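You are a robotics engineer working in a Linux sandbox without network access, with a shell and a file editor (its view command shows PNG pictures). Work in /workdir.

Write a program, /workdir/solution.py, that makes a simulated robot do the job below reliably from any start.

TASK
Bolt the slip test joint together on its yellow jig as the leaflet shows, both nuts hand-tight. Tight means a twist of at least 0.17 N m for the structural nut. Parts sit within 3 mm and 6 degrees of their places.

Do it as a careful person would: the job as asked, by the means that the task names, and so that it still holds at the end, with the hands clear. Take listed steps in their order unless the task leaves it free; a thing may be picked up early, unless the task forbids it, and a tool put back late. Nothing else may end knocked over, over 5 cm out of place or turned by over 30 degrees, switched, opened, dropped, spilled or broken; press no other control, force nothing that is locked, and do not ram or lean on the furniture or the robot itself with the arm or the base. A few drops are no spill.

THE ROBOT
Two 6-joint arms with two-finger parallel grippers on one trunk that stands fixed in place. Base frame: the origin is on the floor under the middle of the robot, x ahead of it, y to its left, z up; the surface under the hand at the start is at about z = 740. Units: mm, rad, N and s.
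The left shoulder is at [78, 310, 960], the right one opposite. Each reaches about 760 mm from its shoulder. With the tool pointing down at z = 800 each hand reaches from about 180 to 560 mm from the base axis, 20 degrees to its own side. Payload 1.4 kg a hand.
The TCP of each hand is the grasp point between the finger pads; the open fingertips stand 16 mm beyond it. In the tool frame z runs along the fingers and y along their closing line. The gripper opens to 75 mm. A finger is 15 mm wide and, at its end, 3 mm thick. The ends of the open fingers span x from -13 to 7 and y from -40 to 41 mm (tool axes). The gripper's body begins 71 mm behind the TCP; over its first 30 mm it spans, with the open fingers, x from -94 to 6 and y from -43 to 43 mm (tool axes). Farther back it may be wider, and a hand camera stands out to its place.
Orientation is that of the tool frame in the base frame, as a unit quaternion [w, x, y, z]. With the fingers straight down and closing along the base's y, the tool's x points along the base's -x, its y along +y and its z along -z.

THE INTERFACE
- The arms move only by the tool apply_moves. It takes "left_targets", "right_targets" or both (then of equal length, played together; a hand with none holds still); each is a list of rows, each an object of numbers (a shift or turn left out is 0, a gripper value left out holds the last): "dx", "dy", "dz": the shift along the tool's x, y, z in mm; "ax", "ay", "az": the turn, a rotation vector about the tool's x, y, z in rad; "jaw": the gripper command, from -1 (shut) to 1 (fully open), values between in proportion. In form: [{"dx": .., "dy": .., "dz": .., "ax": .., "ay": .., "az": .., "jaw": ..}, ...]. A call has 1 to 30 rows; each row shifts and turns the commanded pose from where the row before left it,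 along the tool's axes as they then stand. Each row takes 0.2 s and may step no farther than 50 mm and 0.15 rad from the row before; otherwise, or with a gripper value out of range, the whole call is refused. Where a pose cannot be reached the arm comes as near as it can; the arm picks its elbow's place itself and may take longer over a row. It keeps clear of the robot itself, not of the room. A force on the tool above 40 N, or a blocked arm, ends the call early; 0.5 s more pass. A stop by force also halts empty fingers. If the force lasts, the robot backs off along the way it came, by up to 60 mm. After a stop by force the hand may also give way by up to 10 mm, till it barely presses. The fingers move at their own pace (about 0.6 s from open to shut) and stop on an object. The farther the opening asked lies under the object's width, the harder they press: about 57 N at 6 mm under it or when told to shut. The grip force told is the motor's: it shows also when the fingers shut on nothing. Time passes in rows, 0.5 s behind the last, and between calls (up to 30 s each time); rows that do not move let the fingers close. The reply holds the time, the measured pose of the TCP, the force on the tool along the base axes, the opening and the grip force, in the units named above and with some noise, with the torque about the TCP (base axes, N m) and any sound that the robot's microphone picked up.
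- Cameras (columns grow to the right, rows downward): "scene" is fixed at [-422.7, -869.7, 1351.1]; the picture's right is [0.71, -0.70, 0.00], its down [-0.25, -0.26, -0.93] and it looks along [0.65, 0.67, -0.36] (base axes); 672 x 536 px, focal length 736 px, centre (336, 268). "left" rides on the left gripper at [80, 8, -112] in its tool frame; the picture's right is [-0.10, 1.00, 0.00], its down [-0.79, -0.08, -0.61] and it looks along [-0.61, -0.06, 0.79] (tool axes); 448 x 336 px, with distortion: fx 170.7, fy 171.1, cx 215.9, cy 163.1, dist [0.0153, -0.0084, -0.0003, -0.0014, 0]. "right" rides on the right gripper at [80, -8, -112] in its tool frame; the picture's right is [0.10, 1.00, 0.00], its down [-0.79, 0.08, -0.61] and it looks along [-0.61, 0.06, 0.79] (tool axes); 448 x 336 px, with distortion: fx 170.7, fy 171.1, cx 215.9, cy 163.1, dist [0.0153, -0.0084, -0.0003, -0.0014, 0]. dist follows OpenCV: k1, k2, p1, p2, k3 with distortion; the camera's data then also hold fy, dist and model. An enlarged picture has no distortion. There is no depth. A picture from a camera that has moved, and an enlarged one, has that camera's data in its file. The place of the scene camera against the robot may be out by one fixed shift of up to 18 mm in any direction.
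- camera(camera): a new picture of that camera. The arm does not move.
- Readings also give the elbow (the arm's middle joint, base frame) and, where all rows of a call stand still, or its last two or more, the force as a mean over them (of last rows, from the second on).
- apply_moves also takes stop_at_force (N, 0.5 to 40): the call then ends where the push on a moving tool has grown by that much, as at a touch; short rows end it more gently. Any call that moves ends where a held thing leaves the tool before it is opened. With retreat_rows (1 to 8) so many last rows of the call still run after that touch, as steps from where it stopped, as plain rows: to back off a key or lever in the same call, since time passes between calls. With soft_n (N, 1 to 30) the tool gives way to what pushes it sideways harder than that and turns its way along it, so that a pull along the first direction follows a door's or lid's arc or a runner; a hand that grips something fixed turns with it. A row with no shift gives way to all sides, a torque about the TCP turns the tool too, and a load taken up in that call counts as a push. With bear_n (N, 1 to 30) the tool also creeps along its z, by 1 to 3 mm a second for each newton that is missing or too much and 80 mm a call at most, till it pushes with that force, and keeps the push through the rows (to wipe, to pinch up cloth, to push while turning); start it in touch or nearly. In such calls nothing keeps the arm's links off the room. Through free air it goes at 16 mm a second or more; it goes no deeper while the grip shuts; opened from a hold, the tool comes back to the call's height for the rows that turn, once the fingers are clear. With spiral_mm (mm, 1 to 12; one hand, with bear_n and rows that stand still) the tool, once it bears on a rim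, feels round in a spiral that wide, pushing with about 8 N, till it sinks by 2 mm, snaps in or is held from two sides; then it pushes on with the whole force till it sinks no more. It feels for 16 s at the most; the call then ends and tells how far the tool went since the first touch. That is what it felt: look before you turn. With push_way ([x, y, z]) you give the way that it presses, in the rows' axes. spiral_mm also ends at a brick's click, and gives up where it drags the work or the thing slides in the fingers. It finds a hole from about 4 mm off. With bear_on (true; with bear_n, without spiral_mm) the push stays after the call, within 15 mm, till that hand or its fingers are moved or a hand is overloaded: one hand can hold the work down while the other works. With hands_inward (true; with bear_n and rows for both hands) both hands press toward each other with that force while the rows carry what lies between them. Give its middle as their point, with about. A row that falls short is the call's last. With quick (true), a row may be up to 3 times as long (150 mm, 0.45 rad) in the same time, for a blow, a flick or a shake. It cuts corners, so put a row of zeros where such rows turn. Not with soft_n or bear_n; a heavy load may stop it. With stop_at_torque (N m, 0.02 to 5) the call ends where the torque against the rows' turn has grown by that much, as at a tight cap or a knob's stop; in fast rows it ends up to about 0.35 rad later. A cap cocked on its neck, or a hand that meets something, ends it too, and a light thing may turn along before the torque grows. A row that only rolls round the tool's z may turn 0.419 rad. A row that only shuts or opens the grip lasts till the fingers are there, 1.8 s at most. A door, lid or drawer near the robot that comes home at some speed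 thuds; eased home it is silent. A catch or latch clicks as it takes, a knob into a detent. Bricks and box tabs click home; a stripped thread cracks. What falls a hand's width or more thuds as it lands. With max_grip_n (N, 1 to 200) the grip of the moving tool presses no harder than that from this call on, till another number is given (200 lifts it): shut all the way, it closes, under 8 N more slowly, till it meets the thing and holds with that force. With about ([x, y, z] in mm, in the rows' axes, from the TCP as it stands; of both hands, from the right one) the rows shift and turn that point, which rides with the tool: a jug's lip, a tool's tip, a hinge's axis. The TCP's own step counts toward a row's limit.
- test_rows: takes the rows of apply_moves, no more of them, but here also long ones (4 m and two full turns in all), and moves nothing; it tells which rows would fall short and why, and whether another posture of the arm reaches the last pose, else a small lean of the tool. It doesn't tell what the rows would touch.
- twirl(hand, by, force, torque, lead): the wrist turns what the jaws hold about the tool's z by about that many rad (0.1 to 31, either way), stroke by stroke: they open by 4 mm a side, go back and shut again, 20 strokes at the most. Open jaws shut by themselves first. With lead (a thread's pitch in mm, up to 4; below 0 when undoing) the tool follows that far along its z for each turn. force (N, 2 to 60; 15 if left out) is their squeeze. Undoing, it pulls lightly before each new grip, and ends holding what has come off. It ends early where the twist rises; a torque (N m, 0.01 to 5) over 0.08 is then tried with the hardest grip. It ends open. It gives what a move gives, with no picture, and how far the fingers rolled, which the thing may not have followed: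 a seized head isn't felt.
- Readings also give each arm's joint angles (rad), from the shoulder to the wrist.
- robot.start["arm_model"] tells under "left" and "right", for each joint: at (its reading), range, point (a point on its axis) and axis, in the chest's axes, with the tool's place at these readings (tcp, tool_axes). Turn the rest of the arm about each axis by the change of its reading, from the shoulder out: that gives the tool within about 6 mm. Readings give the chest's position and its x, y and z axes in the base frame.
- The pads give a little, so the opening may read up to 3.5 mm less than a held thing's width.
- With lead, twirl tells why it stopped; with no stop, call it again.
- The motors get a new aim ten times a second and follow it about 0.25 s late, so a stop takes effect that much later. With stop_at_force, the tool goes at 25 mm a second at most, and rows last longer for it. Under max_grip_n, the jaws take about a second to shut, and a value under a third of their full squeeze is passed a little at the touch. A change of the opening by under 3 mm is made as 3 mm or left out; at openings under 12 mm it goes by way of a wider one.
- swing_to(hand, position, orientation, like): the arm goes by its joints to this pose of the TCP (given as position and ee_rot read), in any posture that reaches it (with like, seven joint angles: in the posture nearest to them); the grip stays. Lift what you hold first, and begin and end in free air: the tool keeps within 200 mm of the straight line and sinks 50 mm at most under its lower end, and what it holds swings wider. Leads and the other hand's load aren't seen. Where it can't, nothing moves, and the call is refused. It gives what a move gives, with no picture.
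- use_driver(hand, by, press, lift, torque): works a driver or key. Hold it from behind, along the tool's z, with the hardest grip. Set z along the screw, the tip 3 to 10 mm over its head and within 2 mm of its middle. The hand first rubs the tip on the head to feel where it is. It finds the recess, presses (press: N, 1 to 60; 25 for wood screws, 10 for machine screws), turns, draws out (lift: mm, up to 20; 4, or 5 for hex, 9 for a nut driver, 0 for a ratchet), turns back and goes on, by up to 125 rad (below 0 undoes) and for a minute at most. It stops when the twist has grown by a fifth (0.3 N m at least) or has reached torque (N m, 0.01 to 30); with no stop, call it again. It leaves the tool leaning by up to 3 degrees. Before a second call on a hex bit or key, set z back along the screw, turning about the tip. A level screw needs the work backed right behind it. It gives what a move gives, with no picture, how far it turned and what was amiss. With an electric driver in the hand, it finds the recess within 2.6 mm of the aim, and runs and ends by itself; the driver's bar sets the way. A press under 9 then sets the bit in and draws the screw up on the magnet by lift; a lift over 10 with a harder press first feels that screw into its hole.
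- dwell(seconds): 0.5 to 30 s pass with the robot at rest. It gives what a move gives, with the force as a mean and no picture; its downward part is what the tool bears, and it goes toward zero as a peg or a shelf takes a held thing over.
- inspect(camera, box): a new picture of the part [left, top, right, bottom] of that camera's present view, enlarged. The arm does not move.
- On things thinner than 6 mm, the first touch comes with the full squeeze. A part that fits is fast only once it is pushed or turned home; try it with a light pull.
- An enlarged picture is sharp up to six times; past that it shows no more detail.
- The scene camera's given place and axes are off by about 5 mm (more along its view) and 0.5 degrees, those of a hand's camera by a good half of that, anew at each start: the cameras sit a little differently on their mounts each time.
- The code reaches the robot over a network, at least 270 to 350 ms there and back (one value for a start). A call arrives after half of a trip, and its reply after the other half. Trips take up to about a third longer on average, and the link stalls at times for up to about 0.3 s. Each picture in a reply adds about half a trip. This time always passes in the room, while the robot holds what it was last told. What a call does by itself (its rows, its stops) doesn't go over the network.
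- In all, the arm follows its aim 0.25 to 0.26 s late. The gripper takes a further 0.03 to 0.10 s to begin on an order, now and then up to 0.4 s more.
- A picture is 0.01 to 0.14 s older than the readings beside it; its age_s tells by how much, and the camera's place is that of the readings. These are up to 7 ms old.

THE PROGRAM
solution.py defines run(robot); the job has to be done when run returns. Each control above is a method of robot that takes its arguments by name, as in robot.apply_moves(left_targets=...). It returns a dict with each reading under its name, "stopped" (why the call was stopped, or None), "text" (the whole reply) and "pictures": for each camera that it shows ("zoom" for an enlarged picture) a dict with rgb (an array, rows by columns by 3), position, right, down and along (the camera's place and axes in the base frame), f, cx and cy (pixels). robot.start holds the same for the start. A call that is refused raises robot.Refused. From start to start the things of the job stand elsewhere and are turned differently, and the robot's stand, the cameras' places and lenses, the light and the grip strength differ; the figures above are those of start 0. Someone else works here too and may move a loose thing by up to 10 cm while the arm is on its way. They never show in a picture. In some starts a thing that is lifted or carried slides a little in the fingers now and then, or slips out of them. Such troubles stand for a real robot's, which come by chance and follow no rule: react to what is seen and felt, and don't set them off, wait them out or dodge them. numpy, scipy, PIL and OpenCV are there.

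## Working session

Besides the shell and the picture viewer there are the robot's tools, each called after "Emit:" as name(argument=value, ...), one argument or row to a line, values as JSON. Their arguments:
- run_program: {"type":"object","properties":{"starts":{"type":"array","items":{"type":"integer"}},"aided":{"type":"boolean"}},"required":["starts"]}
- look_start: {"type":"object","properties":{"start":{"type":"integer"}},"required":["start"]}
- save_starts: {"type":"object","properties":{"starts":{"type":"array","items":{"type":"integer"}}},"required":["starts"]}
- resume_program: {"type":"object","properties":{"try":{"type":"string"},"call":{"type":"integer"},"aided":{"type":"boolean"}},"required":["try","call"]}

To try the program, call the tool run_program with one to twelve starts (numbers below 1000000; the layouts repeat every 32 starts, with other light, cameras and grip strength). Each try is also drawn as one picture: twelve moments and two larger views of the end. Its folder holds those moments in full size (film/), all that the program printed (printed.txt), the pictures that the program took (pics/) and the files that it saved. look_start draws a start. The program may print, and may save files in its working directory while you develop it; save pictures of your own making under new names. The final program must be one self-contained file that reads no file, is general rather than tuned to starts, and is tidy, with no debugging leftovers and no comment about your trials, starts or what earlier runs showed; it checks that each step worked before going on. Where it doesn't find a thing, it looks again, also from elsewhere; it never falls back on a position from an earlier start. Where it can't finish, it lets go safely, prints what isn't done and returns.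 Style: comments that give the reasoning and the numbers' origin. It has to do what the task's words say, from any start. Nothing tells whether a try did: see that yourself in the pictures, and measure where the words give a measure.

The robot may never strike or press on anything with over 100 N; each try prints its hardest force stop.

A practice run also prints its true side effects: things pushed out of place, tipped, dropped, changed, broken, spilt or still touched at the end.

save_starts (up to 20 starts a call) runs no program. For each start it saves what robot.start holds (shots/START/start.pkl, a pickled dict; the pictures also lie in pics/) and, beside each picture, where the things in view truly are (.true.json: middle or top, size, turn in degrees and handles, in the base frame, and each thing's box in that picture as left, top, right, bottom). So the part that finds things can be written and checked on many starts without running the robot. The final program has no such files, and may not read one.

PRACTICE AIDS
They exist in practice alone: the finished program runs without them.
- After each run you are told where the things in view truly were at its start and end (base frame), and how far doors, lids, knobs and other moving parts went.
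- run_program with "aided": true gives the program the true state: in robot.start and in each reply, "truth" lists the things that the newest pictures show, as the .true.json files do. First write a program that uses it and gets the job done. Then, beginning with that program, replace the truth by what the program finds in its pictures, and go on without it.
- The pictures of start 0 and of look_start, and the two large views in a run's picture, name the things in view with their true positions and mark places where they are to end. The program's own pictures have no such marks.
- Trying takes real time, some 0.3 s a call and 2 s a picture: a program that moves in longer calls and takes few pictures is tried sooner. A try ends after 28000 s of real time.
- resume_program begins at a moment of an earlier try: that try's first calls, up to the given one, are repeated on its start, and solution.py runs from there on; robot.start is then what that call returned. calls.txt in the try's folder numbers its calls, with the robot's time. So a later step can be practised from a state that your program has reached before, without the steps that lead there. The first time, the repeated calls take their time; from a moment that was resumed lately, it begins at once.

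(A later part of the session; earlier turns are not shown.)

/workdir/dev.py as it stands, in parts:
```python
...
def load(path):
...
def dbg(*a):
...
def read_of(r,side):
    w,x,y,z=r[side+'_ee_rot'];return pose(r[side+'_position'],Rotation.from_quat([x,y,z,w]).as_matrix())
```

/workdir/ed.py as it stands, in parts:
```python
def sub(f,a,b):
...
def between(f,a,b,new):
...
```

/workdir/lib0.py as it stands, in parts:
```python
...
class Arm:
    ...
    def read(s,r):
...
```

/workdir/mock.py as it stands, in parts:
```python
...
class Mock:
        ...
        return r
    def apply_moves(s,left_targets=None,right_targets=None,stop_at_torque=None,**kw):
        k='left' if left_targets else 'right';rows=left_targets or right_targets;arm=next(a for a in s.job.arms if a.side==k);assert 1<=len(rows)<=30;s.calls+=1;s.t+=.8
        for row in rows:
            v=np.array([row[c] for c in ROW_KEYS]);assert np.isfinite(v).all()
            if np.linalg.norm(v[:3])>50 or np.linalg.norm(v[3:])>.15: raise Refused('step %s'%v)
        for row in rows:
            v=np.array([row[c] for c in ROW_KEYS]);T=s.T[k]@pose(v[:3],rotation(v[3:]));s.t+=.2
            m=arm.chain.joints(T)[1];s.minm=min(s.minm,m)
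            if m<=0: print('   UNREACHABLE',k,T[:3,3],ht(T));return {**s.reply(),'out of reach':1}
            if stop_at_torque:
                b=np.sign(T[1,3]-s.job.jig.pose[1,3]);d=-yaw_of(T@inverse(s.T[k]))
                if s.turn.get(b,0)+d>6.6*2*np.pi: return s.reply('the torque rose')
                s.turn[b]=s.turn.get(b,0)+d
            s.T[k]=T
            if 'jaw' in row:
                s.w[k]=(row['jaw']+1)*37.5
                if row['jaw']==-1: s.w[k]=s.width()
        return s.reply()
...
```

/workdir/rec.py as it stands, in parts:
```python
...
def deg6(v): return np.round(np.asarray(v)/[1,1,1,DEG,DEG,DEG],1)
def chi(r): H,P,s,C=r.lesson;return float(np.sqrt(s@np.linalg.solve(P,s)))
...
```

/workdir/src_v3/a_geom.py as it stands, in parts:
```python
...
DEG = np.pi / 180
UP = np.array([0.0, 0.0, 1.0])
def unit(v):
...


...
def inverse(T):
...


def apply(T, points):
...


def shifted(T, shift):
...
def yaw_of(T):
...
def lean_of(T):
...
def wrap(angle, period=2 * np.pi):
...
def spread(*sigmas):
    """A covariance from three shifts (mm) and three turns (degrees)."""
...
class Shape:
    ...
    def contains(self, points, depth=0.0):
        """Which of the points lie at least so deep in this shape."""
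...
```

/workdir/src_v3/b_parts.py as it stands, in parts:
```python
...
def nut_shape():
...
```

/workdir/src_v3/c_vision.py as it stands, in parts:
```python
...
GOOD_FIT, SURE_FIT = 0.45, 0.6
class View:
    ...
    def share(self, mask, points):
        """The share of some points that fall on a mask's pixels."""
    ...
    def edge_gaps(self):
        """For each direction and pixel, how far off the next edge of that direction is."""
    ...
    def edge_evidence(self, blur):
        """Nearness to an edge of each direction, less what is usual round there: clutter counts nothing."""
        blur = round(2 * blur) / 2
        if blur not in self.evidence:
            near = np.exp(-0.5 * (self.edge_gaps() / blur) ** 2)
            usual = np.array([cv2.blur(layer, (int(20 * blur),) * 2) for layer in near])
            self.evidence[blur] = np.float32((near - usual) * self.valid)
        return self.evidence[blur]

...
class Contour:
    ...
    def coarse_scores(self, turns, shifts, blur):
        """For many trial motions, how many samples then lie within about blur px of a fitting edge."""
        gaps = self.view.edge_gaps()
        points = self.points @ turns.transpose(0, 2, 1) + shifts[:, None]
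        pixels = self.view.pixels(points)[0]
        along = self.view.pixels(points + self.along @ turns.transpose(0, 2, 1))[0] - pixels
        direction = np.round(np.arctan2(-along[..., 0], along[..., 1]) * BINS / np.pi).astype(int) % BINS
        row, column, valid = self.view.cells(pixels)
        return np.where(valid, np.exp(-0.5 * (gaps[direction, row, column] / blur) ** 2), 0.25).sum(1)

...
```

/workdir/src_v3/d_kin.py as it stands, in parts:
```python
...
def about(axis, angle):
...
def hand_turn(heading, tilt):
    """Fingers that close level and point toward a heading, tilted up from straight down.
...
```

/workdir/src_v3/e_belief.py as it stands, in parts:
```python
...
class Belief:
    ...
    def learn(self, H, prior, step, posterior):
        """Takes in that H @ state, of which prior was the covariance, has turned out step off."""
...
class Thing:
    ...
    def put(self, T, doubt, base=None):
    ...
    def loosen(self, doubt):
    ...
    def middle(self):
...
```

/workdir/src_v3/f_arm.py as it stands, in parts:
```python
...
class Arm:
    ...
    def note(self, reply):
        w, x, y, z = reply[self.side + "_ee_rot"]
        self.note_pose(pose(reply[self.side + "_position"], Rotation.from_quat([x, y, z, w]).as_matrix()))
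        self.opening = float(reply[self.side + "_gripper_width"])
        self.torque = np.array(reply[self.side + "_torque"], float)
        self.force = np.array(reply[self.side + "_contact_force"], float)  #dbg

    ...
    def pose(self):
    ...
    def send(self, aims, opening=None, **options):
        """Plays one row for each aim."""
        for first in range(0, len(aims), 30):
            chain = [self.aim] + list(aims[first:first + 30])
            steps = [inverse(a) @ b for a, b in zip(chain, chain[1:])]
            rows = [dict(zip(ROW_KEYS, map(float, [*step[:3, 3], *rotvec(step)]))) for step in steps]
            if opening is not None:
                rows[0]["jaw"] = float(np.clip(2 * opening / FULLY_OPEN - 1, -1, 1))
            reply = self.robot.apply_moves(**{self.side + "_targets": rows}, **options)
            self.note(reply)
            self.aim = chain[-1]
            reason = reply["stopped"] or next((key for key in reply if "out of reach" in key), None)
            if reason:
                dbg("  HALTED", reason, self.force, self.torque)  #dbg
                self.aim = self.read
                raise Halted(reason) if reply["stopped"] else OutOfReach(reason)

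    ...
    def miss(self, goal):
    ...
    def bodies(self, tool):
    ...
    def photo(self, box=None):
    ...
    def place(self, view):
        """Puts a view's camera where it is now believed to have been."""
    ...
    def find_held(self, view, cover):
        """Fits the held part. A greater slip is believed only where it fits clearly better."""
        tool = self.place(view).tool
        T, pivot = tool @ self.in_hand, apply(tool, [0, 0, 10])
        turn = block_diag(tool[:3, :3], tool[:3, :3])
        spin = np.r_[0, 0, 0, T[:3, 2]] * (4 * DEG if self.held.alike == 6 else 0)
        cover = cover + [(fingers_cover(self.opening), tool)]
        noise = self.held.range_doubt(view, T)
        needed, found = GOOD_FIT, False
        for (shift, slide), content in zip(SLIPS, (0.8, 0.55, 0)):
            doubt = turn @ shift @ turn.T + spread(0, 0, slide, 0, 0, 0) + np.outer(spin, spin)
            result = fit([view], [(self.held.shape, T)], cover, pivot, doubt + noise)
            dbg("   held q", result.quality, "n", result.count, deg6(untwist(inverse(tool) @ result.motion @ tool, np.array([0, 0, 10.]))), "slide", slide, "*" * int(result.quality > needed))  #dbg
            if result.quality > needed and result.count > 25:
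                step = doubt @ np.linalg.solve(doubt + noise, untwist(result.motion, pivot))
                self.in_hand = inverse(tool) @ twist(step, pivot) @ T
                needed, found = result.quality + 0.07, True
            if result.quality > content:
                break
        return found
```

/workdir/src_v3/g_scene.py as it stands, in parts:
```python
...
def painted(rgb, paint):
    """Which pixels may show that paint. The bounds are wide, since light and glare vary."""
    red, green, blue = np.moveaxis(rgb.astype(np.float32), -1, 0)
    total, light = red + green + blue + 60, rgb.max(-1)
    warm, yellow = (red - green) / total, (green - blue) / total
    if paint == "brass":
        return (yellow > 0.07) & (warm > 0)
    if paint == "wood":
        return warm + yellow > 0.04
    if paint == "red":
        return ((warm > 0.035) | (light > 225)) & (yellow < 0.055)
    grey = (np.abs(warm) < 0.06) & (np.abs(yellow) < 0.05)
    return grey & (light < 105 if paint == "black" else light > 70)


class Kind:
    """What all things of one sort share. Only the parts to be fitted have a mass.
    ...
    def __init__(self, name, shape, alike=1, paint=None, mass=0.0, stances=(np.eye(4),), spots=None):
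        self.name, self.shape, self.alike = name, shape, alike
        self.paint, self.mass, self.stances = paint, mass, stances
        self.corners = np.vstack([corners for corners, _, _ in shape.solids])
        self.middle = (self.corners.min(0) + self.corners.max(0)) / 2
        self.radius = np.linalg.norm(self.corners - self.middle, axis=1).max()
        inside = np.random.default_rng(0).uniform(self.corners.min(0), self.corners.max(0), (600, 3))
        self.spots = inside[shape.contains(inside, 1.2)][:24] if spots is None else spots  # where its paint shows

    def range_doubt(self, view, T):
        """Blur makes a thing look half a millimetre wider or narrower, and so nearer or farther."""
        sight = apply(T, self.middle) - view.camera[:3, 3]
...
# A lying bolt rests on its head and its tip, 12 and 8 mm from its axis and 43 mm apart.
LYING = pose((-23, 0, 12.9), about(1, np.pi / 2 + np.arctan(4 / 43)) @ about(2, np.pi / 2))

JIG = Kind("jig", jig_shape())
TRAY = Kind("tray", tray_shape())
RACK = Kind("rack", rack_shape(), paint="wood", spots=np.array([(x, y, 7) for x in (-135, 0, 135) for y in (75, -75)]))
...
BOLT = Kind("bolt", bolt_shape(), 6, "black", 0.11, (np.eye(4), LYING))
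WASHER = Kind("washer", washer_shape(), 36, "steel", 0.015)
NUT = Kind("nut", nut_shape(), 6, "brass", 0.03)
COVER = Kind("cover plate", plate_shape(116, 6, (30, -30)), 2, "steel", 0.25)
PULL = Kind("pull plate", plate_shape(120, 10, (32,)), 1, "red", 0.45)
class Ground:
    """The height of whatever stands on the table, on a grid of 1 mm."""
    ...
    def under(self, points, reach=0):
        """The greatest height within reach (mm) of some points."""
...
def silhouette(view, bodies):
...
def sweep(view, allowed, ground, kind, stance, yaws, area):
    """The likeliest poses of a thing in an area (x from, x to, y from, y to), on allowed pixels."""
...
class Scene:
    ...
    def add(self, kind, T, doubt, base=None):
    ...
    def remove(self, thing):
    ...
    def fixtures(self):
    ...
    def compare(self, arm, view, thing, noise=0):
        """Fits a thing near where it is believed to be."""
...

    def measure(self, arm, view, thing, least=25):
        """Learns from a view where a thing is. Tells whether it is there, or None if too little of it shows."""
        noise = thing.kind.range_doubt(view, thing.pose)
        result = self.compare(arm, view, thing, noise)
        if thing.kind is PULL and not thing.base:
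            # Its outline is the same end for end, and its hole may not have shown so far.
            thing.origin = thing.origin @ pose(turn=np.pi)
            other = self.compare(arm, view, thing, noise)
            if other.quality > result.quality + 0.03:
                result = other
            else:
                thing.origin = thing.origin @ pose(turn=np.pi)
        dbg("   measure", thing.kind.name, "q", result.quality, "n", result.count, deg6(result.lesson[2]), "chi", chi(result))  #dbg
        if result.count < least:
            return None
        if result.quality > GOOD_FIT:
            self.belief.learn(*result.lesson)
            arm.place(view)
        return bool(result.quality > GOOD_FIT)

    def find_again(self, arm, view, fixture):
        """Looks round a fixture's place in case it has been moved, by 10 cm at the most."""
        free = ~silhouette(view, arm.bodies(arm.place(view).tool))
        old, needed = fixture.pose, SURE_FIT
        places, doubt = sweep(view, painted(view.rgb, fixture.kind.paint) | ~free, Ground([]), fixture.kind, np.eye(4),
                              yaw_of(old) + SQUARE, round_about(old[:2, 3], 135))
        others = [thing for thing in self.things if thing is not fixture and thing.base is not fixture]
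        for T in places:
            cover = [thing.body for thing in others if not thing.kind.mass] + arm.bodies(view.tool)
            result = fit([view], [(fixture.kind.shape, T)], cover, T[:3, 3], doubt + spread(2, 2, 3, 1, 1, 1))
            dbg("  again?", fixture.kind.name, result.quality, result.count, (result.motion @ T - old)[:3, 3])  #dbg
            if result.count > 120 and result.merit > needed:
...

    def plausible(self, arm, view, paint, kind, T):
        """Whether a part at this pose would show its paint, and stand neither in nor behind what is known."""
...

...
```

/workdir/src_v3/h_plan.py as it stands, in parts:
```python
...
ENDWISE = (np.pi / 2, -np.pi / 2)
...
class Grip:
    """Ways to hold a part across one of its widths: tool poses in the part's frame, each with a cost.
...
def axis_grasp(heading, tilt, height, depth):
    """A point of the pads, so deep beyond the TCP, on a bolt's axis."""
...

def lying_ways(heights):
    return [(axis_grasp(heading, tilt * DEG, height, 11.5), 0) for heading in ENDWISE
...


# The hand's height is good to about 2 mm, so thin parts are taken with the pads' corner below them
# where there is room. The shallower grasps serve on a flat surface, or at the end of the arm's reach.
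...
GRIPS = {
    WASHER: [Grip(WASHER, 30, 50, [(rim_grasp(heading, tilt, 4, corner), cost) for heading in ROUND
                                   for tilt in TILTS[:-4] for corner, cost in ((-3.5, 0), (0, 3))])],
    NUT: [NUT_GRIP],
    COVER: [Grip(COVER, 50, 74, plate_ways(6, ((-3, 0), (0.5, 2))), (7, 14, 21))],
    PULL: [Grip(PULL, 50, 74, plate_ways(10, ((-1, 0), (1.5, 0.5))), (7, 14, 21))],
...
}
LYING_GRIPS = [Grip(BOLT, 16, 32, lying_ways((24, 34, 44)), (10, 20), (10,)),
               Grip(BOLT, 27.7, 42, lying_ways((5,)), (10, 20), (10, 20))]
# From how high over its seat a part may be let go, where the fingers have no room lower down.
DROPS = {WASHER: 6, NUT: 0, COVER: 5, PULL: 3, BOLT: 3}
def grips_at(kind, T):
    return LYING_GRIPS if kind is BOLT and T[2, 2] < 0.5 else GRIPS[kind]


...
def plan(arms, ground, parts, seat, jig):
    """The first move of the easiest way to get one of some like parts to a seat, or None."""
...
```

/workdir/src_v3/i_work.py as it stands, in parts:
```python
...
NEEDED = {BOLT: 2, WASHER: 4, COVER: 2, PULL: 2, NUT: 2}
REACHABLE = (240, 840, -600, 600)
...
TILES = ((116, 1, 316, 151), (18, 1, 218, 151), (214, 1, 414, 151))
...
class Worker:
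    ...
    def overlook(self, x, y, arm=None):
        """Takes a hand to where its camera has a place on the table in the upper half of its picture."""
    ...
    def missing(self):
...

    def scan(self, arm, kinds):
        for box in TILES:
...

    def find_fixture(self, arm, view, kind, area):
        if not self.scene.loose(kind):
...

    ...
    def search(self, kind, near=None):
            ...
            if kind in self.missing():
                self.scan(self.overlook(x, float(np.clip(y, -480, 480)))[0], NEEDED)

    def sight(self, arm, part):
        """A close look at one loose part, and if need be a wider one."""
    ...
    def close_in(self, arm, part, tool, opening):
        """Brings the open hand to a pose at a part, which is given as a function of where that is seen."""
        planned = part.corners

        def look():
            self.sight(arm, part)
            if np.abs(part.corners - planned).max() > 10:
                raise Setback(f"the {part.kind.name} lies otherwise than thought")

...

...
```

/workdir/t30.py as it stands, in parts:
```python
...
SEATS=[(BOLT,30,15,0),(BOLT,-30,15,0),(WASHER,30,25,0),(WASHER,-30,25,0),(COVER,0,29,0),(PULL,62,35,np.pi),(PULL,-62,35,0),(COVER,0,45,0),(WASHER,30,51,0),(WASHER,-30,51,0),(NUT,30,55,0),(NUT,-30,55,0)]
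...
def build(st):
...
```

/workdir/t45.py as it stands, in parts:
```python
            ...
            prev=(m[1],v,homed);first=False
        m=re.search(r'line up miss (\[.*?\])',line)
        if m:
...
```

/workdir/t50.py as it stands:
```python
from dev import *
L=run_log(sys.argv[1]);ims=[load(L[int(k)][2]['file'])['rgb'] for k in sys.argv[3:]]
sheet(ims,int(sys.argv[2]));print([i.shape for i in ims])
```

```bash
cd /workdir; f() { grep -v "measure\|travel\|held q" runs/012_start$1/dbg.txt | cut -c1-195 | awk -v a=$2 -v b=$3 '$1>=a && $1<=b'; }; f 0 345 385; echo ...; f 0 452 470;  sed -i 's/line up miss (/(?:at|hop) \\S+ miss (/' t44.py; python t44.py 012
```

```text
346  645.6   lowered to 11.3 off [0.45, 1.39, 10.92] lean 1.25 enough 14.3 F [2.4, 0.6, 4.3] TRUE [550, -20, 814] y31 t1
347  650.9   stroke 60.0 miss [-0.2, -0.1, -2.2, 0.5, 0.4, -0.9] F [3.3, 2.5, 7.5] M [0.17, 0.03, 0.07]
348  652.2  regrip right 61/57 cost 6.5 90.0
350  656.0   nut True [-0.0, 0.02, 11.42] lean 0.88 yaw 59.7 TRUE [550, -20, 814] y-28 t0 TRUE [550, -50, 762] y-90 t0
350  656.0   back, miss [1.6, -0.5, 0.7, 0.1, -0.2, -1.1]
351  658.3   shut 23.0 [1.0, -0.8, 0.9, 0.2, -0.1, -1.3] F [-5.3, -1.5, 1.5] M [0.02, 0.0, -0.06]
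352  664.9   stroke 90.0 miss [-0.3, 1.3, -1.8, 0.9, 0.4, -0.9] F [-2.1, -1.2, 2.7] M [0.15, -0.01, 0.08]
353  666.1   turned -89.16 False
353  666.1  regrip right 90/59 cost 5.48 120.0
355  670.8   nut True [0.16, 0.0, 10.98] lean 0.11 yaw -30.37 TRUE [550, -20, 814] y-118 t0 TRUE [550, -50, 762] y-90 t0
355  670.8   back, miss [-1.5, 0.1, 1.0, 0.2, 0.2, -0.9]
356  673.0   shut 23.0 [1.0, -0.5, 0.6, -0.3, 0.1, -1.5] F [5.4, 1.1, 1.2] M [-0.17, -0.07, -0.02]
358  681.7   stroke 120.0 miss [-0.9, 0.0, -1.7, 0.2, 0.3, -0.8] F [-6.5, -7.7, 1.8] M [-0.05, 0.0, 0.07]
359  682.9   turned -119.77 False
359  682.9  regrip right 89/59 cost 5.49 120.0
361  687.5   nut True [0.04, -0.0, 10.48] lean 0.4 yaw -151.21 TRUE [550, -20, 813] y121 t0 TRUE [550, -50, 762] y-90 t0
361  687.5   back, miss [-1.8, -0.0, -1.0, 0.2, 0.2, -1.2]
362  689.8   shut 23.2 [0.5, 0.7, 3.7, 0.3, 0.0, -1.2] F [-5.0, -0.5, -0.3] M [-0.04, -0.07, -0.02]
363  694.7   stroke 120.0 miss [1.2, -2.1, 3.4, -0.7, -0.7, -0.8] F [3.1, 5.1, -0.6] M [0.01, 0.05, 0.05]
364  695.9   turned -119.3 False
364  695.9  regrip right 89/59 cost 5.49 120.0
366  700.4   nut True [-0.15, -0.0, 9.71] lean 0.03 yaw 88.66 TRUE [550, -20, 812] y2 t0 TRUE [550, -50, 762] y-90 t0
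366  700.4   back, miss [0.7, -0.2, -0.8, -0.0, 0.2, -0.6]
367  702.5   shut 23.0 [0.6, -0.5, -0.0, 0.1, -0.2, -0.9] F [-7.8, -0.9, 0.7] M [0.08, 0.04, -0.06]
368  707.4   stroke 120.0 miss [1.0, -0.4, 0.6, -0.4, -0.3, -0.9] F [-6.2, -6.3, 1.8] M [0.06, 0.0, 0.08]
369  708.6   turned -119.24 False
369  708.6  regrip right 89/59 cost 5.5 120.0
371  713.2   nut True [-0.17, -0.02, 9.03] lean 0.06 yaw -32.08 TRUE [550, -20, 812] y-121 t0 TRUE [550, -50, 762] y-90 t0
371  713.2   back, miss [-0.8, 0.9, -1.0, -0.0, -0.0, -1.5]
372  715.4   shut 23.0 [0.5, 0.5, -0.5, -0.3, 0.1, -2.0] F [6.2, 1.1, 0.9] M [-0.2, -0.09, -0.06]
373  720.2   stroke 120.0 miss [0.2, 0.0, 0.4, -0.1, -0.0, -0.7] F [-6.1, -8.3, 1.9] M [0.0, 0.02, 0.04]
374  721.4   turned -119.8 False
374  721.4  regrip right 88/53 cost 5.6 105.0
376  726.1   nut True [-0.15, 0.0, 8.66] lean 0.74 yaw -152.61 TRUE [550, -20, 811] y120 t0 TRUE [550, -50, 762] y-90 t0
376  726.1   back, miss [-1.0, 0.2, -0.1, 0.0, -0.2, -0.7]
377  728.2   shut 23.0 [0.4, 0.6, 1.4, 0.1, -0.1, -1.0] F [-1.8, 0.0, 0.3] M [-0.07, -0.07, -0.04]
378  732.7   stroke 105.0 miss [0.7, -1.4, 1.0, -0.4, -0.1, -1.0] F [-5.2, -6.1, 0.7] M [0.02, -0.03, 0.11]
379  734.0   turned -104.3 False
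379  734.0  regrip right 43/59 cost 8.25 75.0
381  737.1   nut True [-0.29, 0.3, 7.78] lean 0.3 yaw 102.95 TRUE [550, -20, 810] y14 t0 TRUE [550, -50, 762] y-90 t0
381  737.1   back, miss [1.7, 1.1, -2.4, -0.2, 0.1, -0.3]
383  741.0   shut 23.0 [0.2, -0.0, -0.2, -0.2, -0.0, -0.4] F [-4.9, -2.4, 0.0] M [0.04, -0.15, 0.01]
384  744.8   stroke 75.0 miss [0.7, -0.2, -0.7, 0.2, -0.2, -1.0] F [-5.1, -6.0, 2.9] M [0.03, -0.01, 0.09]
385  746.0   turned -74.39 False
385  746.0  regrip right 88/53 cost 5.66 105.0
...
452  914.1   stroke 120.0 miss [0.0, -1.1, 0.7, -1.2, -0.5, -0.6] F [-4.4, -6.6, -1.0] M [-0.08, -0.07, 0.1]
453  915.4   turned -119.54 False
453  915.4  regrip right 91/56 cost 5.53 120.0
455  920.3   nut True [0.07, 0.04, 0.54] lean 0.07 yaw -147.55 TRUE [550, -20, 803] y121 t0 TRUE [550, -50, 762] y-90 t0
455  920.3   back, miss [-0.7, 2.0, -1.5, 0.0, -0.0, 1.5]
457  923.5   shut 23.0 [0.3, 0.8, 0.1, -0.1, -0.1, -0.3] F [-6.8, -1.6, 1.6] M [-0.01, -0.04, -0.06]
461  942.8   turned -111.7 True
461  942.8  regrip right 40/45 cost 8.31 60.0
463  945.9   nut True [-0.16, 0.2, 0.08] lean 0.41 yaw 100.02 TRUE [550, -20, 803] y11 t0 TRUE [550, -50, 762] y-90 t0
463  945.9   back, miss [2.5, 0.7, -1.4, -0.4, 0.2, -1.0]
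465  949.2   shut 22.9 [1.4, 0.2, 0.3, -0.1, -0.2, -0.7] F [-5.7, -2.6, 1.8] M [0.18, -0.06, 0.08]
467  951.9   turned -0.23 True
469  954.4   nut True [-0.02, -0.03, 0.05] lean 1.16 yaw 100.31 TRUE [550, -20, 803] y11 t0 TRUE [550, -50, 762] y-90 t0
469  954.4 CHECKPOINT 11
469  954.4 take nut [495.68, -375.28, 753.73] right cost 0.57 ht -4/30 skew [0.0, 0.0] 
012_start0 bol 30/30 n2 (-0.9 -0.0); bol -32/63 n2 (-0.0 0.6); was 40/30 n2 (0.1 0.3); was 20/30 n2 (-0.1 0.1); cov 90/51 n2 (-0.3 0.6); pul -89/49 n6 (0.2 -0.3); pul 90/45 n2 (-0.3 1.1); cov -88/59 n2 (-3.0 -1.1); was 30/30 n2 (-2.1 0.2); was 30/29 n2 (-1.0 -0.5); nut 60/34 n2 (-2.5 0.6); nut 59/29 n2 (-2.0 0.4)
012_start23 bol -30/30 n2 (-2.1 -0.0); bol 29/39 n2 (-2.0 -0.1); was -20/30 n2 (-0.8 0.2); was -50/35 n2 (-0.9 0.0); cov -89/30 n2 (-0.7 -0.7); pul -89/30 n2 (-3.1 -0.2); pul -89/27 n2 (-1.9 -2.8); pul -89/26 n4 (-0.8 -0.6); pul -90/40 n4 (0.2 -0.8); cov -89/29 n2 (-1.3 -1.1); was -19/35 n2 (1.5 -0.1); was 40/40 n2 (-2.5 0.4); nut 12/51 n2 (-0.8 -0.1); nut 68/44 n5 (0.2 0.1)
012_start3 bol 30/29 n2 (0.0 0.8); bol 0/35 n2 (-1.1 0.1); was 40/30 n2 (0.6 0.8); was 20/19 n2 (-1.1 0.1); cov 90/44 n3 (-2.2 1.0); pul -89/48 n7 (-0.5 -1.2); pul 90/30 n2 (-1.4 0.8)
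012_start7 bol -39/35 n2 (-1.6 -0.0); bol 0/29 n2 (-1.0 -0.5); was 29/30 n2 (-0.9 -0.0); was 29/30 n3 (-0.9 0.6); cov -89/44 n2 (0.5 -1.0); pul -90/45 n4 (0.3 -0.3); pul 90/35 n2 (-0.9 1.0); cov -88/54 n2 (2.5 -1.0); was 30/30 n2 (-0.6 -0.8); was 30/30 n2 (-1.6 -0.1); nut 68/35 n2 (-2.4 0.3); nut 60/30 n2 (-2.7 0.2)
```

```bash
cd /workdir; grep HALTED runs/012_start*/dbg.txt | grep torque | sed 's/.*measured one//' | head -12; f() { grep -v "travel" runs/012_start$1/dbg.txt | cut -c1-150 | awk -v a=$2 -v b=$3 '$1>=a && $1<=b'; }; f 23 156 167;  f 23 186 215 | grep "lowered\|SETB\|offer"; python t50.py runs/012_start23 3 158 161 163 165 167 169
```

```text
 [3.5, 3.2, 1.6] [0.13, 0.13, 0.06]
 [-0.1, -0.4, 0.7] [0.09, -0.03, 0.01]
 [4.2, 4.6, 2.1] [-0.01, 0.15, -0.12]
 [-0.1, 0.3, 1.4] [-0.06, -0.06, -0.02]
 [-1.1, 0.5, 0.3] [0.09, -0.01, -0.03]
 [-8.8, 5.0, -1.9] [-0.09, -0.18, -0.06]
 [6.8, -2.6, 1.9] [0.1, -0.1, 0.08]
 [-6.0, 5.1, -1.3] [0.2, 0.02, 0.1]
 [2.4, 3.0, 1.0] [0.1, 0.15, -0.02]
 [-5.6, -3.1, -1.0] [0.26, -0.16, 0.02]
 [5.7, 4.7, 2.5] [-0.12, 0.29, -0.07]
 [-9.4, -0.6, -0.6] [0.25, -0.02, 0.05]
156  312.2   shut 49.6 [-1.0, 1.3, -2.0, 0.2, 0.5, 0.2]
158  314.8    held q 0.86 n 441 [2.3, 0.3, -1.5, -0.2, 0.5, 0.7] slide 0.3 *
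158  314.8 offer pull plate 62 cost 0.45 ht -89/30 margin 0.59
160  319.6    measure jig q 0.68 n 129 [0.5, 1.3, 0.0, 0.1, -0.1, 0.1] chi 1.26
160  319.6    measure tray q 0.72 n 58 [0.2, 0.2, -1.0, 0.1, 0.0, 0.0] chi 0.81
160  319.6    measure rack q 0.0 n 0 [0.0, 0.0, 0.0, 0.0, 0.0, 0.0] chi 0.0
161  319.6    held q 0.8 n 438 [1.1, 0.0, -1.7, 0.3, -0.1, 0.1] slide 0.3 *
161  319.6    held q 0.8 n 438 [1.1, 0.0, -1.7, 0.3, -0.1, 0.1] slide 3 
161  319.6    measure jig q 0.72 n 25 [0.2, -0.0, 0.0, -0.0, -0.0, 0.1] chi 0.43
161  319.6    measure bolt q 0.0 n 0 [0.0, 0.0, 0.0, 0.0, 0.0, 0.0] chi 0.0
163  322.6    held q 0.87 n 437 [0.9, 0.2, -1.9, -0.2, 0.3, 0.2] slide 0.3 *
163  322.6    measure jig q 0.84 n 94 [0.6, 0.8, 0.9, 0.0, -0.1, 0.1] chi 1.88
163  322.6    measure bolt q 0.0 n 0 [0.0, 0.0, 0.0, 0.0, 0.0, 0.0] chi 0.0
163  322.6   at 53.3 miss [1.8, -0.6, 4.4, -0.7, -0.5, 0.3] lead [-0.1, -0.7, 3.9, -0.4, -0.5, -0.2] F [13.9, -2.0, -4.4]
165  324.6    held q 0.87 n 437 [0.9, 0.2, -1.6, -0.0, -0.0, 0.0] slide 0.3 *
165  324.6    measure jig q 0.76 n 131 [-0.2, -0.4, 0.1, -0.1, -0.1, 0.0] chi 0.82
165  324.6    measure bolt q 0.0 n 0 [0.0, 0.0, 0.0, 0.0, 0.0, 0.0] chi 0.0
165  324.6   at 42.3 miss [-0.4, -1.2, -1.3, -0.4, 0.1, -0.0] lead [1.1, -0.4, 6.8, -0.8, -1.0, 0.1] F [0.6, -1.1, -4.9]
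167  327.5    held q 0.85 n 437 [0.8, 0.1, -1.4, -0.0, -0.2, -0.0] slide 0.3 *
167  327.5    measure jig q 0.76 n 144 [-0.8, 0.4, -1.3, 0.3, 0.3, -0.1] chi 3.01
167  327.5    measure bolt q 0.0 n 0 [0.0, 0.0, 0.0, 0.0, 0.0, 0.0] chi 0.0
167  327.5   lowered to 28.3 off [-0.57, 0.35, 33.41] lean 2.01 enough 32.3 F [9.1, -0.3, 2.6] TRUE [550, 166, 815] y91 t2
186  355.2 offer pull plate 62 cost 0.47 ht -89/26 margin 0.55
195  365.5   lowered to 28.3 off [0.03, -1.0, 32.38] lean 0.51 enough 32.3 F [3.2, -0.2, -3.1] TRUE [550, 163, 814] y90 t1
197  368.1   lowered to 22.3 off [-0.12, 0.06, 26.58] lean 0.34 enough 32.3 F [5.4, -1.8, -3.4] TRUE [550, 163, 808] y90 t0
199  371.3   lowered to -1.0 off [-0.26, -0.02, 3.5] lean 0.37 enough 3.5 F [-4.8, 1.1, -2.6] TRUE [550, 163, 785] y90 t0
201  373.8   lowered to -6.0 off [-0.05, 0.06, -0.39] lean 0.3 enough 3.5 F [-5.9, 1.0, 0.2] TRUE [550, 163, 781] y90 t0
[(333, 448, 3), (333, 448, 3), (333, 448, 3), (333, 448, 3), (333, 448, 3), (333, 448, 3)]
```

View /workdir/v/a.png

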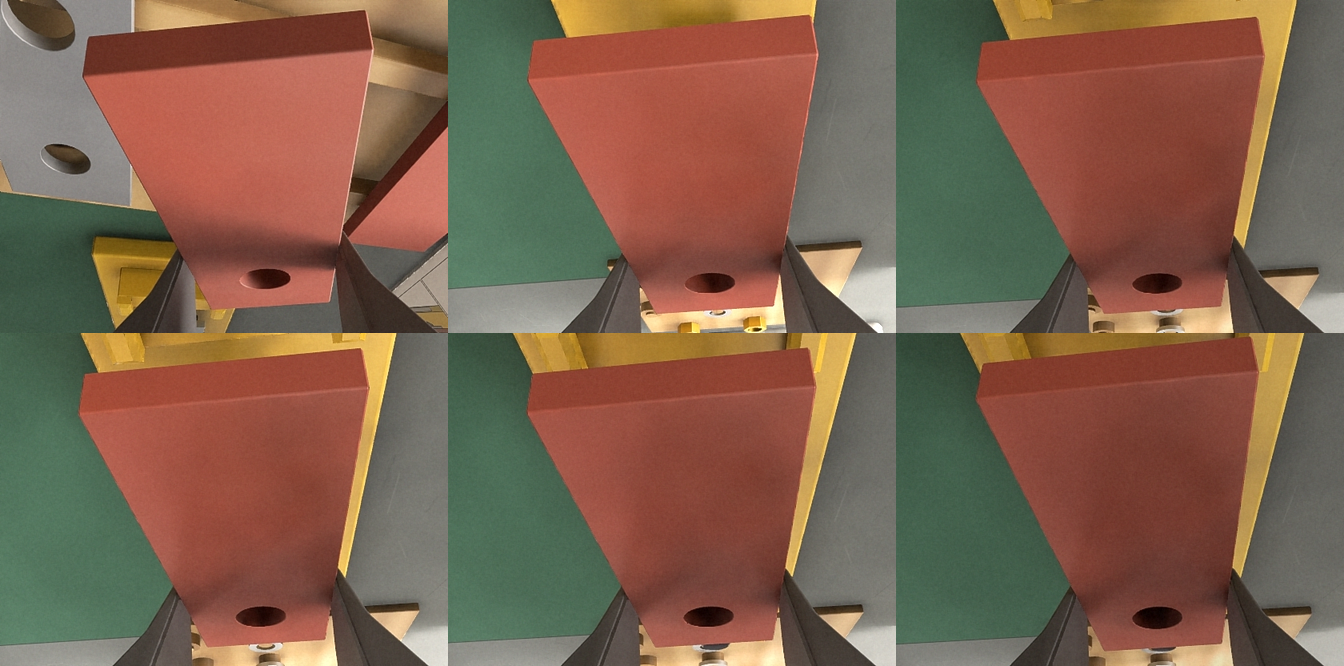

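```bash
cd /workdir; cat > t51.py <<'E'
exec(open('dev.py').read())
import re
rows={}
for d in sorted(sum((glob.glob('runs/%s_start*'%a) for a in sys.argv[1:]),[])):
    L=pickle.load(open(d+'/rec.pkl','rb'));cur=None;res=None
    for line in open(d+'/dbg.txt'):
        m=re.match(r'\s*(\d+)\s+\S+ offer (\D+) (-?\d+) cost \S+ ht (-?\d+)/(-?\d+)',line)
        if m: cur=(m[2],int(m[3]),int(m[4]),int(m[5]));n=0
        if ' take ' in line or 'lowered' in line: cur=None
        m=re.match(r'.*held q \S+ n \d+ (\[.*?\]).*\*',line)
        if m: res=np.array(eval(m[1]))
        m=re.match(r'\s*(\d+)\s+\S+\s+(?:at|hop) \S+ miss (\[.*?\])',line)
        if m and cur:
            n+=1
            if n!=2: continue
            T=L[int(m[1])][2].get('truth',[]);miss=np.array(eval(m[2]))
            jig=[t for t in T if 'jig' in t['name']]
            if not jig: continue
            jy=jig[0]['centre'][1]
            c=[t for t in T if cur[0] in t['name'] and 'board' not in t['name'] and abs(t['centre'][0]-550)<30 and abs(t['centre'][1]-jy-cur[1])<30]
            if not c: continue
            p=np.array(max(c,key=lambda t:t['centre'][2])['centre'][:2]);h=cur[2]*DEG;u=np.array([np.cos(h),np.sin(h)])
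            side=300 if 'left' in str(L[int(m[1])][1]) else -300
            goal=np.array([550,jy+cur[1]]);goal=goal+unit(np.array([60,side])-goal)
            e=((p-goal)+miss[:2])@u;r=(hand_turn(h,cur[3]*DEG)@res[:3])[:2]@u
            rows.setdefault(cur[0],[]).append((round(float(r),1),round(float(e),1)))
for k,v in rows.items(): a=np.array(v);print(k,sorted(v),'slope %.2f'%np.polyfit(*a.T,1)[0],'sd e %.1f, e-r %.1f'%(np.sqrt((a[:,1]**2).mean()),np.sqrt(((a[:,1]-a[:,0])**2).mean())))
E
python t51.py 012
```

```text
bolt [(-1.1, -1.4), (-0.6, -1.3), (-0.5, -0.8), (-0.3, -0.1), (-0.3, 0.1), (-0.1, 0.1), (0.2, 1.1), (1.4, 0.9)] slope 1.04 sd e 0.9, e-r 0.5
washer [(-0.8, -0.2), (-0.6, -1.2), (-0.6, -0.3), (-0.5, -0.2), (-0.5, 0.2), (-0.4, -0.0), (-0.1, 0.2), (0.0, 0.5), (0.0, 1.2), (0.1, 1.0), (0.3, 0.6), (0.4, 1.3), (0.5, 1.7), (1.4, 2.5)] slope 1.48 sd e 1.1, e-r 0.7
cover plate [(-0.6, -1.5), (-0.1, 0.3), (0.3, -2.5), (0.5, -1.0), (0.7, -0.2), (2.4, 0.8), (2.5, 3.0)] slope 1.14 sd e 1.7, e-r 1.4
pull plate [(-1.6, -2.5), (-0.9, -1.7), (-0.9, -0.6), (-0.5, -0.8), (-0.1, -0.9), (0.6, -0.2), (0.9, 0.3), (0.9, 0.4), (2.0, 1.4), (2.9, 1.4)] slope 0.84 sd e 1.2, e-r 0.8
nut [(-0.9, 0.8), (0.9, 0.5), (1.3, -1.9), (1.4, -1.4), (1.7, -2.3), (2.1, -1.5)] slope -0.99 sd e 1.5, e-r 2.9
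```

```bash
cd /workdir; cat > t52.py <<'E'
exec(open('dev.py').read())
for d in sorted(glob.glob('runs/01*_start*')):
    try: L=pickle.load(open(d+'/rec.pkl','rb'))
    except Exception: continue
    shut=None;n=0
    for i,(name,kw,r) in enumerate(L):
        if name!='apply_moves': continue
        side='left' if 'left_targets' in kw else 'right';rows=kw[side+'_targets']
        if rows[0].get('jaw')==-1: shut=(i,r['time_s'],np.array(r[side+'_position']),r[side+'_gripper_width']);n+=1
        if r['stopped'] and 'left the tool' in r['stopped']: print(d,i,'grasp no',n,'dt %.1f'%(r['time_s']-shut[1]),'moved',(np.array(r[side+'_position'])-shut[2]).round(),'w',shut[3],r[side+'_gripper_width'],'rows',len(rows),r['stopped'][:20],[k for k in r if 'sound' in k or 'hear' in k], r['text'][-120:].replace('\n','|') if 0 else '')
E
python t52.py; python t46.py 012 2>&1 | tail -12; cat t46.py | head -20
```

```text
runs/010_start4 75 grasp no 1 dt 3.8 moved [-18.   5.  56.] w 14.7 0.0 rows 5 stopped in row 5 (ri [] 
runs/012_start3 271 grasp no 7 dt 8.4 moved [ 18.  32. 106.] w 49.3 0.0 rows 28 stopped in row 14 (r [] 
runs/012_start7 137 grasp no 5 dt 2.7 moved [ -3. -26.  56.] w 49.2 13.1 rows 8 stopped in row 8 (le [] 
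011_start16 102  175.9    held q 0.65 n 371 [-2.8, -0.4, -1.3, -0.4, -0.5, 0.1]
011_start16 109  187.7    held q 0.61 n 308 [-0.2, 0.0, -0.4, -0.8, 3.1, -0.4]
011_start16 345  555.3    held q 0.93 n 324 [-0.6, -0.1, -1.6, 0.4, 0.1, -0.3]
011_start16 369  592.4    held q 0.89 n 348 [-0.0, -0.1, -2.6, 0.1, 0.0, -0.1]
011_start16 395  634.1    held q 0.77 n 314 [1.6, -0.1, 0.1, -1.0, -0.1, -0.7]
011_start23 85  160.9    held q 0.54 n 306 [0.6, -0.1, -0.8, -0.0, -0.5, -0.1]
011_start23 122  219.2    held q 0.92 n 343 [-1.5, 0.2, -3.4, -0.3, 0.2, 0.2]
011_start23 206  355.3    held q 0.83 n 427 [-4.0, 0.5, 2.4, 0.5, 0.2, -1.6]
011_start23 463  714.2    held q 0.72 n 214 [0.4, -0.2, -3.0, -0.1, 11.7, 0.2]
011_start3 100  195.3    held q 0.52 n 231 [0.1, -0.1, -0.7, 0.2, -1.5, 0.7]
011_start7 74  171.7    held q 0.69 n 252 [0.4, 0.1, 3.1, 0.7, -0.7, 1.3]
011_start7 115  229.8    held q 0.91 n 226 [-0.2, -0.1, -0.1, -1.3, 6.5, 0.9]
exec(open('dev.py').read())
import re
# things that moved between pictures while not near a hand, and in-hand jumps
for d in sorted(glob.glob('runs/01[01]_start*')):
    for line in open(d+'/dbg.txt'):
        m=re.search(r'held q (\S+) n \d+ (\[.*\])',line)
        if m:
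            v=np.array(eval(m[2]));u=np.array([-.58,0,.81]);a=v[:3]-u*(v[:3]@u)
            if np.linalg.norm(a)>1.3 or abs(v[4])>3 or float(m[1])<.55: print(d[5:],line.strip())
```

```bash
cd /workdir
python - <<'E'
from ed import *
sub('c_vision.py',"near = np.exp(-0.5 * (self.edge_gaps() / blur) ** 2)","near = np.exp(-0.5 * np.minimum(self.edge_gaps() / blur, 9) ** 2)")
sub('c_vision.py',"np.exp(-0.5 * (gaps[direction, row, column] / blur) ** 2)","np.exp(-0.5 * np.minimum(gaps[direction, row, column] / blur, 9) ** 2)")
sub('f_arm.py','''        noise = self.held.range_doubt(view, T)
''','''        # So near the camera blur hardly matters, but a nut's chamfers make it look smaller than it is.
        noise = self.held.range_doubt(view, T) * (1 if self.held is NUT else 0.1)
''')
sub('g_scene.py','''        return warm + yellow > 0.04
''','''        return (warm + yellow > 0.04) | (light > 225)
''')
between('g_scene.py','    def measure(self','    def find_again','''    def identify(self, arm, view, plate):
        """Plates look alike in glare or with an end hidden, so a loose one is tried as either kind and either way round."""
        def trial(kind, origin, bonus=0.0):
            plate.kind, plate.origin = kind, origin
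            paint = view.share(painted(view.rgb, kind.paint), apply(plate.pose, kind.spots))
            noise = kind.range_doubt(view, plate.pose) + (0 if kind is known else spread(3, 3, 3, 0, 0, 0))
            result = self.compare(arm, view, plate, noise)
            return result.quality + 0.15 * paint + bonus, kind, origin, result

        known, origin = plate.kind, plate.origin
        trials = [trial(known, origin, 0.03), trial(PULL, origin @ pose(turn=np.pi))]
        trials.append(trial(COVER if known is PULL else PULL, origin))
        dbg("   identify", known.name, [round(float(t[0]), 2) for t in trials])  #dbg
        sure = [item for item in trials if item[3].quality > SURE_FIT and item[3].count > 100]
        _, plate.kind, plate.origin, result = max(sure or trials[:1], key=lambda item: item[0])
        return result

    def measure(self, arm, view, thing, least=25):
        """Learns from a view where a thing is. Tells whether it is there, or None if too little of it shows."""
        if thing.kind in (COVER, PULL) and not thing.base:
            result = self.identify(arm, view, thing)
        else:
            result = self.compare(arm, view, thing, thing.kind.range_doubt(view, thing.pose))
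        dbg("   measure", thing.kind.name, "q", result.quality, "n", result.count, deg6(result.lesson[2]), "chi", chi(result))  #dbg
        if result.count < least:
            return None
        if result.quality > GOOD_FIT:
            self.belief.learn(*result.lesson)
            arm.place(view)
        return bool(result.quality > GOOD_FIT)

''')
E
sed -n 1,40p t28.py
```

```text
from off import *
NAME={BOLT:'structural bolt',NUT:'nut',WASHER:'washer',COVER:'cover',PULL:'pull',TUB:'tub'}
NEED={BOLT:2,NUT:2,WASHER:4,COVER:2,PULL:2}
JY={0:-50,2:-50,24:-100,1:50,16:0,7:0,28:50,3:-100,15:-50,23:100,26:0,10:0}
for st in map(int,sys.argv[1:]):
    r,B,arms,files=setup(st);S=Scene(B);TR=truth(st);t0=time.time();jy=JY[st];when={}
    FX={('right',0):[(JIG,(460,640,-180,180)),(TRAY,(470,650,jy-345,jy-165))],('right',1):[(TUB,(510,690,jy-580,jy-400))],('right',3):[(LEAFLET,(640,820,jy-70,jy+110))],('left',0):[(RACK,(460,640,jy+180,jy+360))]}
    for side in('right','left'):
        A=arms[side]
        for k in range(4):
            v=shot(r,A,files[side][3*k])
            for th in S.fixtures(): S.measure(A,v,th,80)
            for kind,area in FX.get((side,k),[]): S.discover(A,v,[kind],area,np.arange(-20,21,5)*DEG)
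            if (side,k)==('right',0): continue
            for tile in(1,2):
                v=shot(r,A,files[side][3*k+tile])
                for th in S.fixtures(): S.measure(A,v,th,120)
                kinds=[q for q in((BOLT,NUT,WASHER) if side=='right' else (BOLT,COVER,PULL)) if len(S.loose(q))<NEED[q]]
                for th in S.discover(A,v,kinds,(300,840,-540,270) if side=='right' else (300,750,0,540)): when[th]=f'{side[0]}{k}'
    to=pose([550,jy,740])@inverse(S.loose(JIG)[0].pose);line=f'{st} {time.time()-t0:.0f}s '+str(len(S.fixtures()))+str([apply(to,t.pose[:3,3])[:2].round()-[0,jy] for t in S.loose(LEAFLET)+S.loose(TUB)]).replace('array','')
    for kind in NEED:
        line+=f'\n    {kind.name} {len(S.loose(kind))}/{NEED[kind]}:'
        for th in S.loose(kind):
            p=apply(to,th.middle);d=min([np.linalg.norm(p[:2]-t_['centre'][:2]) for t_ in TR if NAME[kind] in t_['name']]+[99])
            line+=f' {when[th]}'+(f'({p[0]:.0f},{p[1]:.0f},{p[2]:.0f}) d{d:.0f}' if d>3 else '')+(' L' if lean_of(th.pose)>1 else '')+(f' yaw{yaw_of(th.pose)/DEG:.0f}' if kind is PULL else '')
    print(line.replace('\n    ',' | '),flush=True)
```

```bash
cd /workdir; python - <<'E'
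from ed import *
sub('g_scene.py','''        self.spots = inside[shape.contains(inside, 1.2)][:24] if spots is None else spots  # where its paint shows
''','''        self.spots = inside[shape.contains(inside, 1.2)][:24] if spots is None else spots  # where its paint shows
        # A part that has fallen may lean on something, with one end up by a centimetre or two.
        self.tumble = spread(3, 3, 5, 330 / self.radius, 330 / self.radius, 4)
''')
sub('g_scene.py','''about(2, np.pi / 2))

JIG''','''about(2, np.pi / 2))
ON_EDGE = pose((-6.5, 0, 12), about(1, np.pi / 2) @ about(2, np.pi / 2))  # a nut on one of its flats

JIG''')
sub('g_scene.py','NUT = Kind("nut", nut_shape(), 6, "brass", 0.03)','NUT = Kind("nut", nut_shape(), 6, "brass", 0.03, (np.eye(4), ON_EDGE))')
between('g_scene.py','    def measure(self','        dbg("   measure"','''    def measure(self, arm, view, thing, least=25):
        """Learns from a view where a thing is. Tells whether it is there, or None if too little of it shows."""
        loose, noise = thing.kind.mass and not thing.base, thing.kind.range_doubt(view, thing.pose)
        result = self.identify(arm, view, thing) if loose and thing.kind in (COVER, PULL) else self.compare(arm, view, thing, noise)
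        if loose and result.quality < 0.7 and result.count > 100:
            if self.compare(arm, view, thing, noise + thing.kind.tumble).merit > max(result.quality + 0.1, SURE_FIT):
                thing.loosen(thing.kind.tumble)
                result = self.compare(arm, view, thing, noise)
                dbg("   tumbled")  #dbg
''')
between('g_scene.py','    def plausible(',None,'''    def plausible(self, arm, view, paint, kind, T, bare):
        """Whether a part at this pose would show its paint, with a share of it clear of known parts, and be in nothing."""
        spots = apply(T, kind.spots)
        taken = silhouette(view, [thing.body for thing in self.things if thing.kind.mass] + arm.bodies(view.tool))
        inside = max(thing.kind.shape.contains(apply(inverse(thing.pose), spots), 1.5).mean() for thing in self.things)
        sunk = (spots[:, 2] < Ground(self.fixtures()).under(spots) - 5).mean()
        return view.share(~taken, spots) > bare and view.share(paint, spots) > 0.4 and inside < 0.15 and sunk < 0.3

    def discover(self, arm, view, kinds, area, yaws=None, fallen=False):
        """Adds the things of some kinds that show in a view and are not yet known. A fallen part may lie on others."""
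        free = ~silhouette(view, arm.bodies(arm.place(view).tool))
        found, bare = [], 0.3 if fallen else 0.7
        for kind in kinds:
            paint = painted(view.rgb, kind.paint) & free if kind.mass else painted(view.rgb, kind.paint) | ~free
            ground = Ground([thing for thing in self.things if kind.mass and (fallen or thing.base or not thing.kind.mass)])
            for stance in kind.stances:
                places, doubt = sweep(view, paint, ground, kind, stance, yaws, area)
                doubt = doubt + fallen * kind.tumble
                for T in places:
                    if not kind.mass or self.plausible(arm, view, paint, kind, T, bare):
                        trial = self.add(kind, T, doubt)
                        result = self.compare(arm, view, trial)
                        self.remove(trial)
                        if result.count > 40:
                            found.append((result.merit, kind, paint, T, result.motion @ T, doubt))
        new = []
        for merit, kind, paint, T, fitted, doubt in sorted(found, key=lambda item: -item[0]):
            if (merit > SURE_FIT + 0.05 * fallen and self.plausible(arm, view, paint, kind, fitted, bare) if kind.mass
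                    else merit > GOOD_FIT and not self.loose(kind)):
                new.append(self.add(kind, T, doubt))
                self.measure(arm, view, new[-1])
                dbg("  new", new[-1].kind.name, "q", merit, new[-1].middle, yaw_of(T) / DEG, lean_of(new[-1].pose) / DEG, "fallen" * fallen)  #dbg
        return new
''')
between('h_plan.py','def lying_ways','# The hand\'s height','''def lying_ways(heights, depth=11.5):
    return [(axis_grasp(heading, tilt * DEG, height, depth), 0) for heading in ENDWISE
            for tilt in range(-180, 180, 4) for height in heights]


''')
between('h_plan.py','LYING_GRIPS = ','# From how high','''LYING_GRIPS = {
    BOLT: [Grip(BOLT, 16, 32, lying_ways((24, 34, 44)), (10, 20), (10,)),
           Grip(BOLT, 27.7, 42, lying_ways((5,)), (10, 20), (10, 20))],
    NUT: [Grip(NUT, 27.7, 44, lying_ways((6.5,), 9), (10, 20), (10,))],
}
''')
sub('h_plan.py',"return LYING_GRIPS if kind is BOLT and T[2, 2] < 0.5 else GRIPS[kind]","return LYING_GRIPS.get(kind, GRIPS[kind]) if T[2, 2] < 0.5 else GRIPS[kind]")
between('i_work.py','    def scan(','    def find_fixture','''    def scan(self, arm, kinds, fallen=False):
        """Looks for missing parts that lie flat and then, if one may have fallen, for such as lean on something."""
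        def look_in(view, fallen):
            self.scene.discover(arm, view, [kind for kind in kinds if kind in self.missing()], REACHABLE, fallen=fallen)

        views = []
        for box in TILES:
            if set(kinds) & set(self.missing()):
                views.append(arm.photo(box))
                for fixture in self.scene.fixtures():
                    if fixture.kind in (JIG, TRAY):
                        self.scene.measure(arm, views[-1], fixture, 150)
                look_in(views[-1], False)
        for view in views if fallen else ():
            look_in(view, True)

''')
sub('i_work.py',"self.scan(self.overlook(x, float(np.clip(y, -480, 480)))[0], NEEDED)","self.scan(self.overlook(x, float(np.clip(y, -480, 480)))[0], NEEDED, fallen=True)")
sub('i_work.py','''        planned = part.corners

        def look():
            self.sight(arm, part)
            if np.abs(part.corners - planned).max() > 10:
''','''        kind, planned = part.kind, part.corners

        def look():
            self.sight(arm, part)
            if part.kind is not kind or np.abs(part.corners - planned).max() > 10:
''')
E
cat > t53.py <<'E'
"""planner on randomly dropped parts: t53.py start kind n"""
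from t30 import *
KD={'b':(BOLT,LYING,0),'B':(BOLT,np.eye(4),0),'w':(WASHER,np.eye(4),2),'n':(NUT,np.eye(4),10),'N':(NUT,ON_EDGE,10),'c':(COVER,np.eye(4),4),'p':(PULL,np.eye(4),5)}
st=int(sys.argv[1]);rng=np.random.default_rng(st)
for key in sys.argv[2]:
    kind,stance,si=KD[key];bad=[];costs=[]
    for n in range(int(sys.argv[3])):
        arms,S,J,d=build(st);jy=J.pose[1,3]
        for k,y,z,yaw in SEATS[:si]: S.loose(k)[0].put(J.pose@pose([0,y,z],yaw),d,J)
        p=S.loose(kind)[rng.integers(len(S.loose(kind)))];p0=p.middle;S.remove(p);G=Ground(S.things)
        for _ in range(300):
            xy=p0[:2]+rng.normal(size=2)*(45 if kind.radius<40 else 15)+[-15,0];T=pose([*xy,0],rng.uniform(0,6.3) if kind.radius<40 else yaw_of(p.pose)+rng.normal()*.2)@stance
            pts=apply(T,np.r_[kind.corners,kind.spots]);h=G.under(pts)
            if np.ptp(h)<1 or (kind.radius>40 and h.max()<759): break
        else: continue
        p=S.add(kind,shifted(T,h.max()*UP),d);k,y,z,yaw=SEATS[si];seat=J.pose@pose([0,y,z],yaw);tot=[]
        for leg in range(3):
            m=plan(arms,Ground(S.things),[p],seat,J)
            if m is None: bad.append('(%d,%d,%d y%d leg%d)'%(p.middle[0],p.middle[1]-jy,p.middle[2],wrap(np.arctan2(p.pose[1,2],p.pose[0,2]) if stance[2,2]<.5 else yaw_of(p.pose))/DEG,leg));break
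            tot.append(round(float(m.cost)))
            if m.stop is None: break
            p.put(m.stop,d)
        costs.append('>'.join(map(str,tot)) or 'X')
    print(st,key,' '.join(costs),'| none:',' '.join(bad),flush=True)
E
(timeout 560 python t53.py 7 bwnNcp 10 > /tmp/a.txt 2>&1 & timeout 560 python t53.py 3 bwnNcp 10 > /tmp/b.txt 2>&1; wait); cat /tmp/a.txt /tmp/b.txt
```

```text
7 b 5 8>5 8>5 8>5 5 8>5 8>5 8>5 8>5 5 | none: 
7 w 3 4 4 4 4 4 4 4 4 4 | none: 
7 n 2 1 2 1 1 1 1 1 1 1 | none: 
7 N 7>4 7>4 32>4 8>4 11>4 7>4 8>4 7>4 10>4 7 | none: 
7 c 2 3 X 3 3 3 3 6 3 2 | none: (492,284,761 y-3 leg0)
7 p 3 23 114>4 8 4 X 3 52 18>4 13>4 | none: (646,268,763 y-6 leg0)
3 b 8>5 8>5 8>5 8>5 8>5 5 7 8>5 8>5 5 | none: 
3 w 4 3 3 3 3 3 3 3 3 3 | none: 
3 n 1 1 1 1 1 1 0 1 0 0 | none: 
3 N 7>4 8>4 7>4 7>4 9>4 7>4 8 7>4 7>4 7>4 | none: 
3 c 1 2 1 2 7>1 2 2 X 6>1 2 | none: (528,288,761 y7 leg0)
3 p 50>2 7>2 5 5 X 3 11>2 4 X 7>2 | none: (649,307,763 y4 leg0) (563,274,763 y178 leg0)
```

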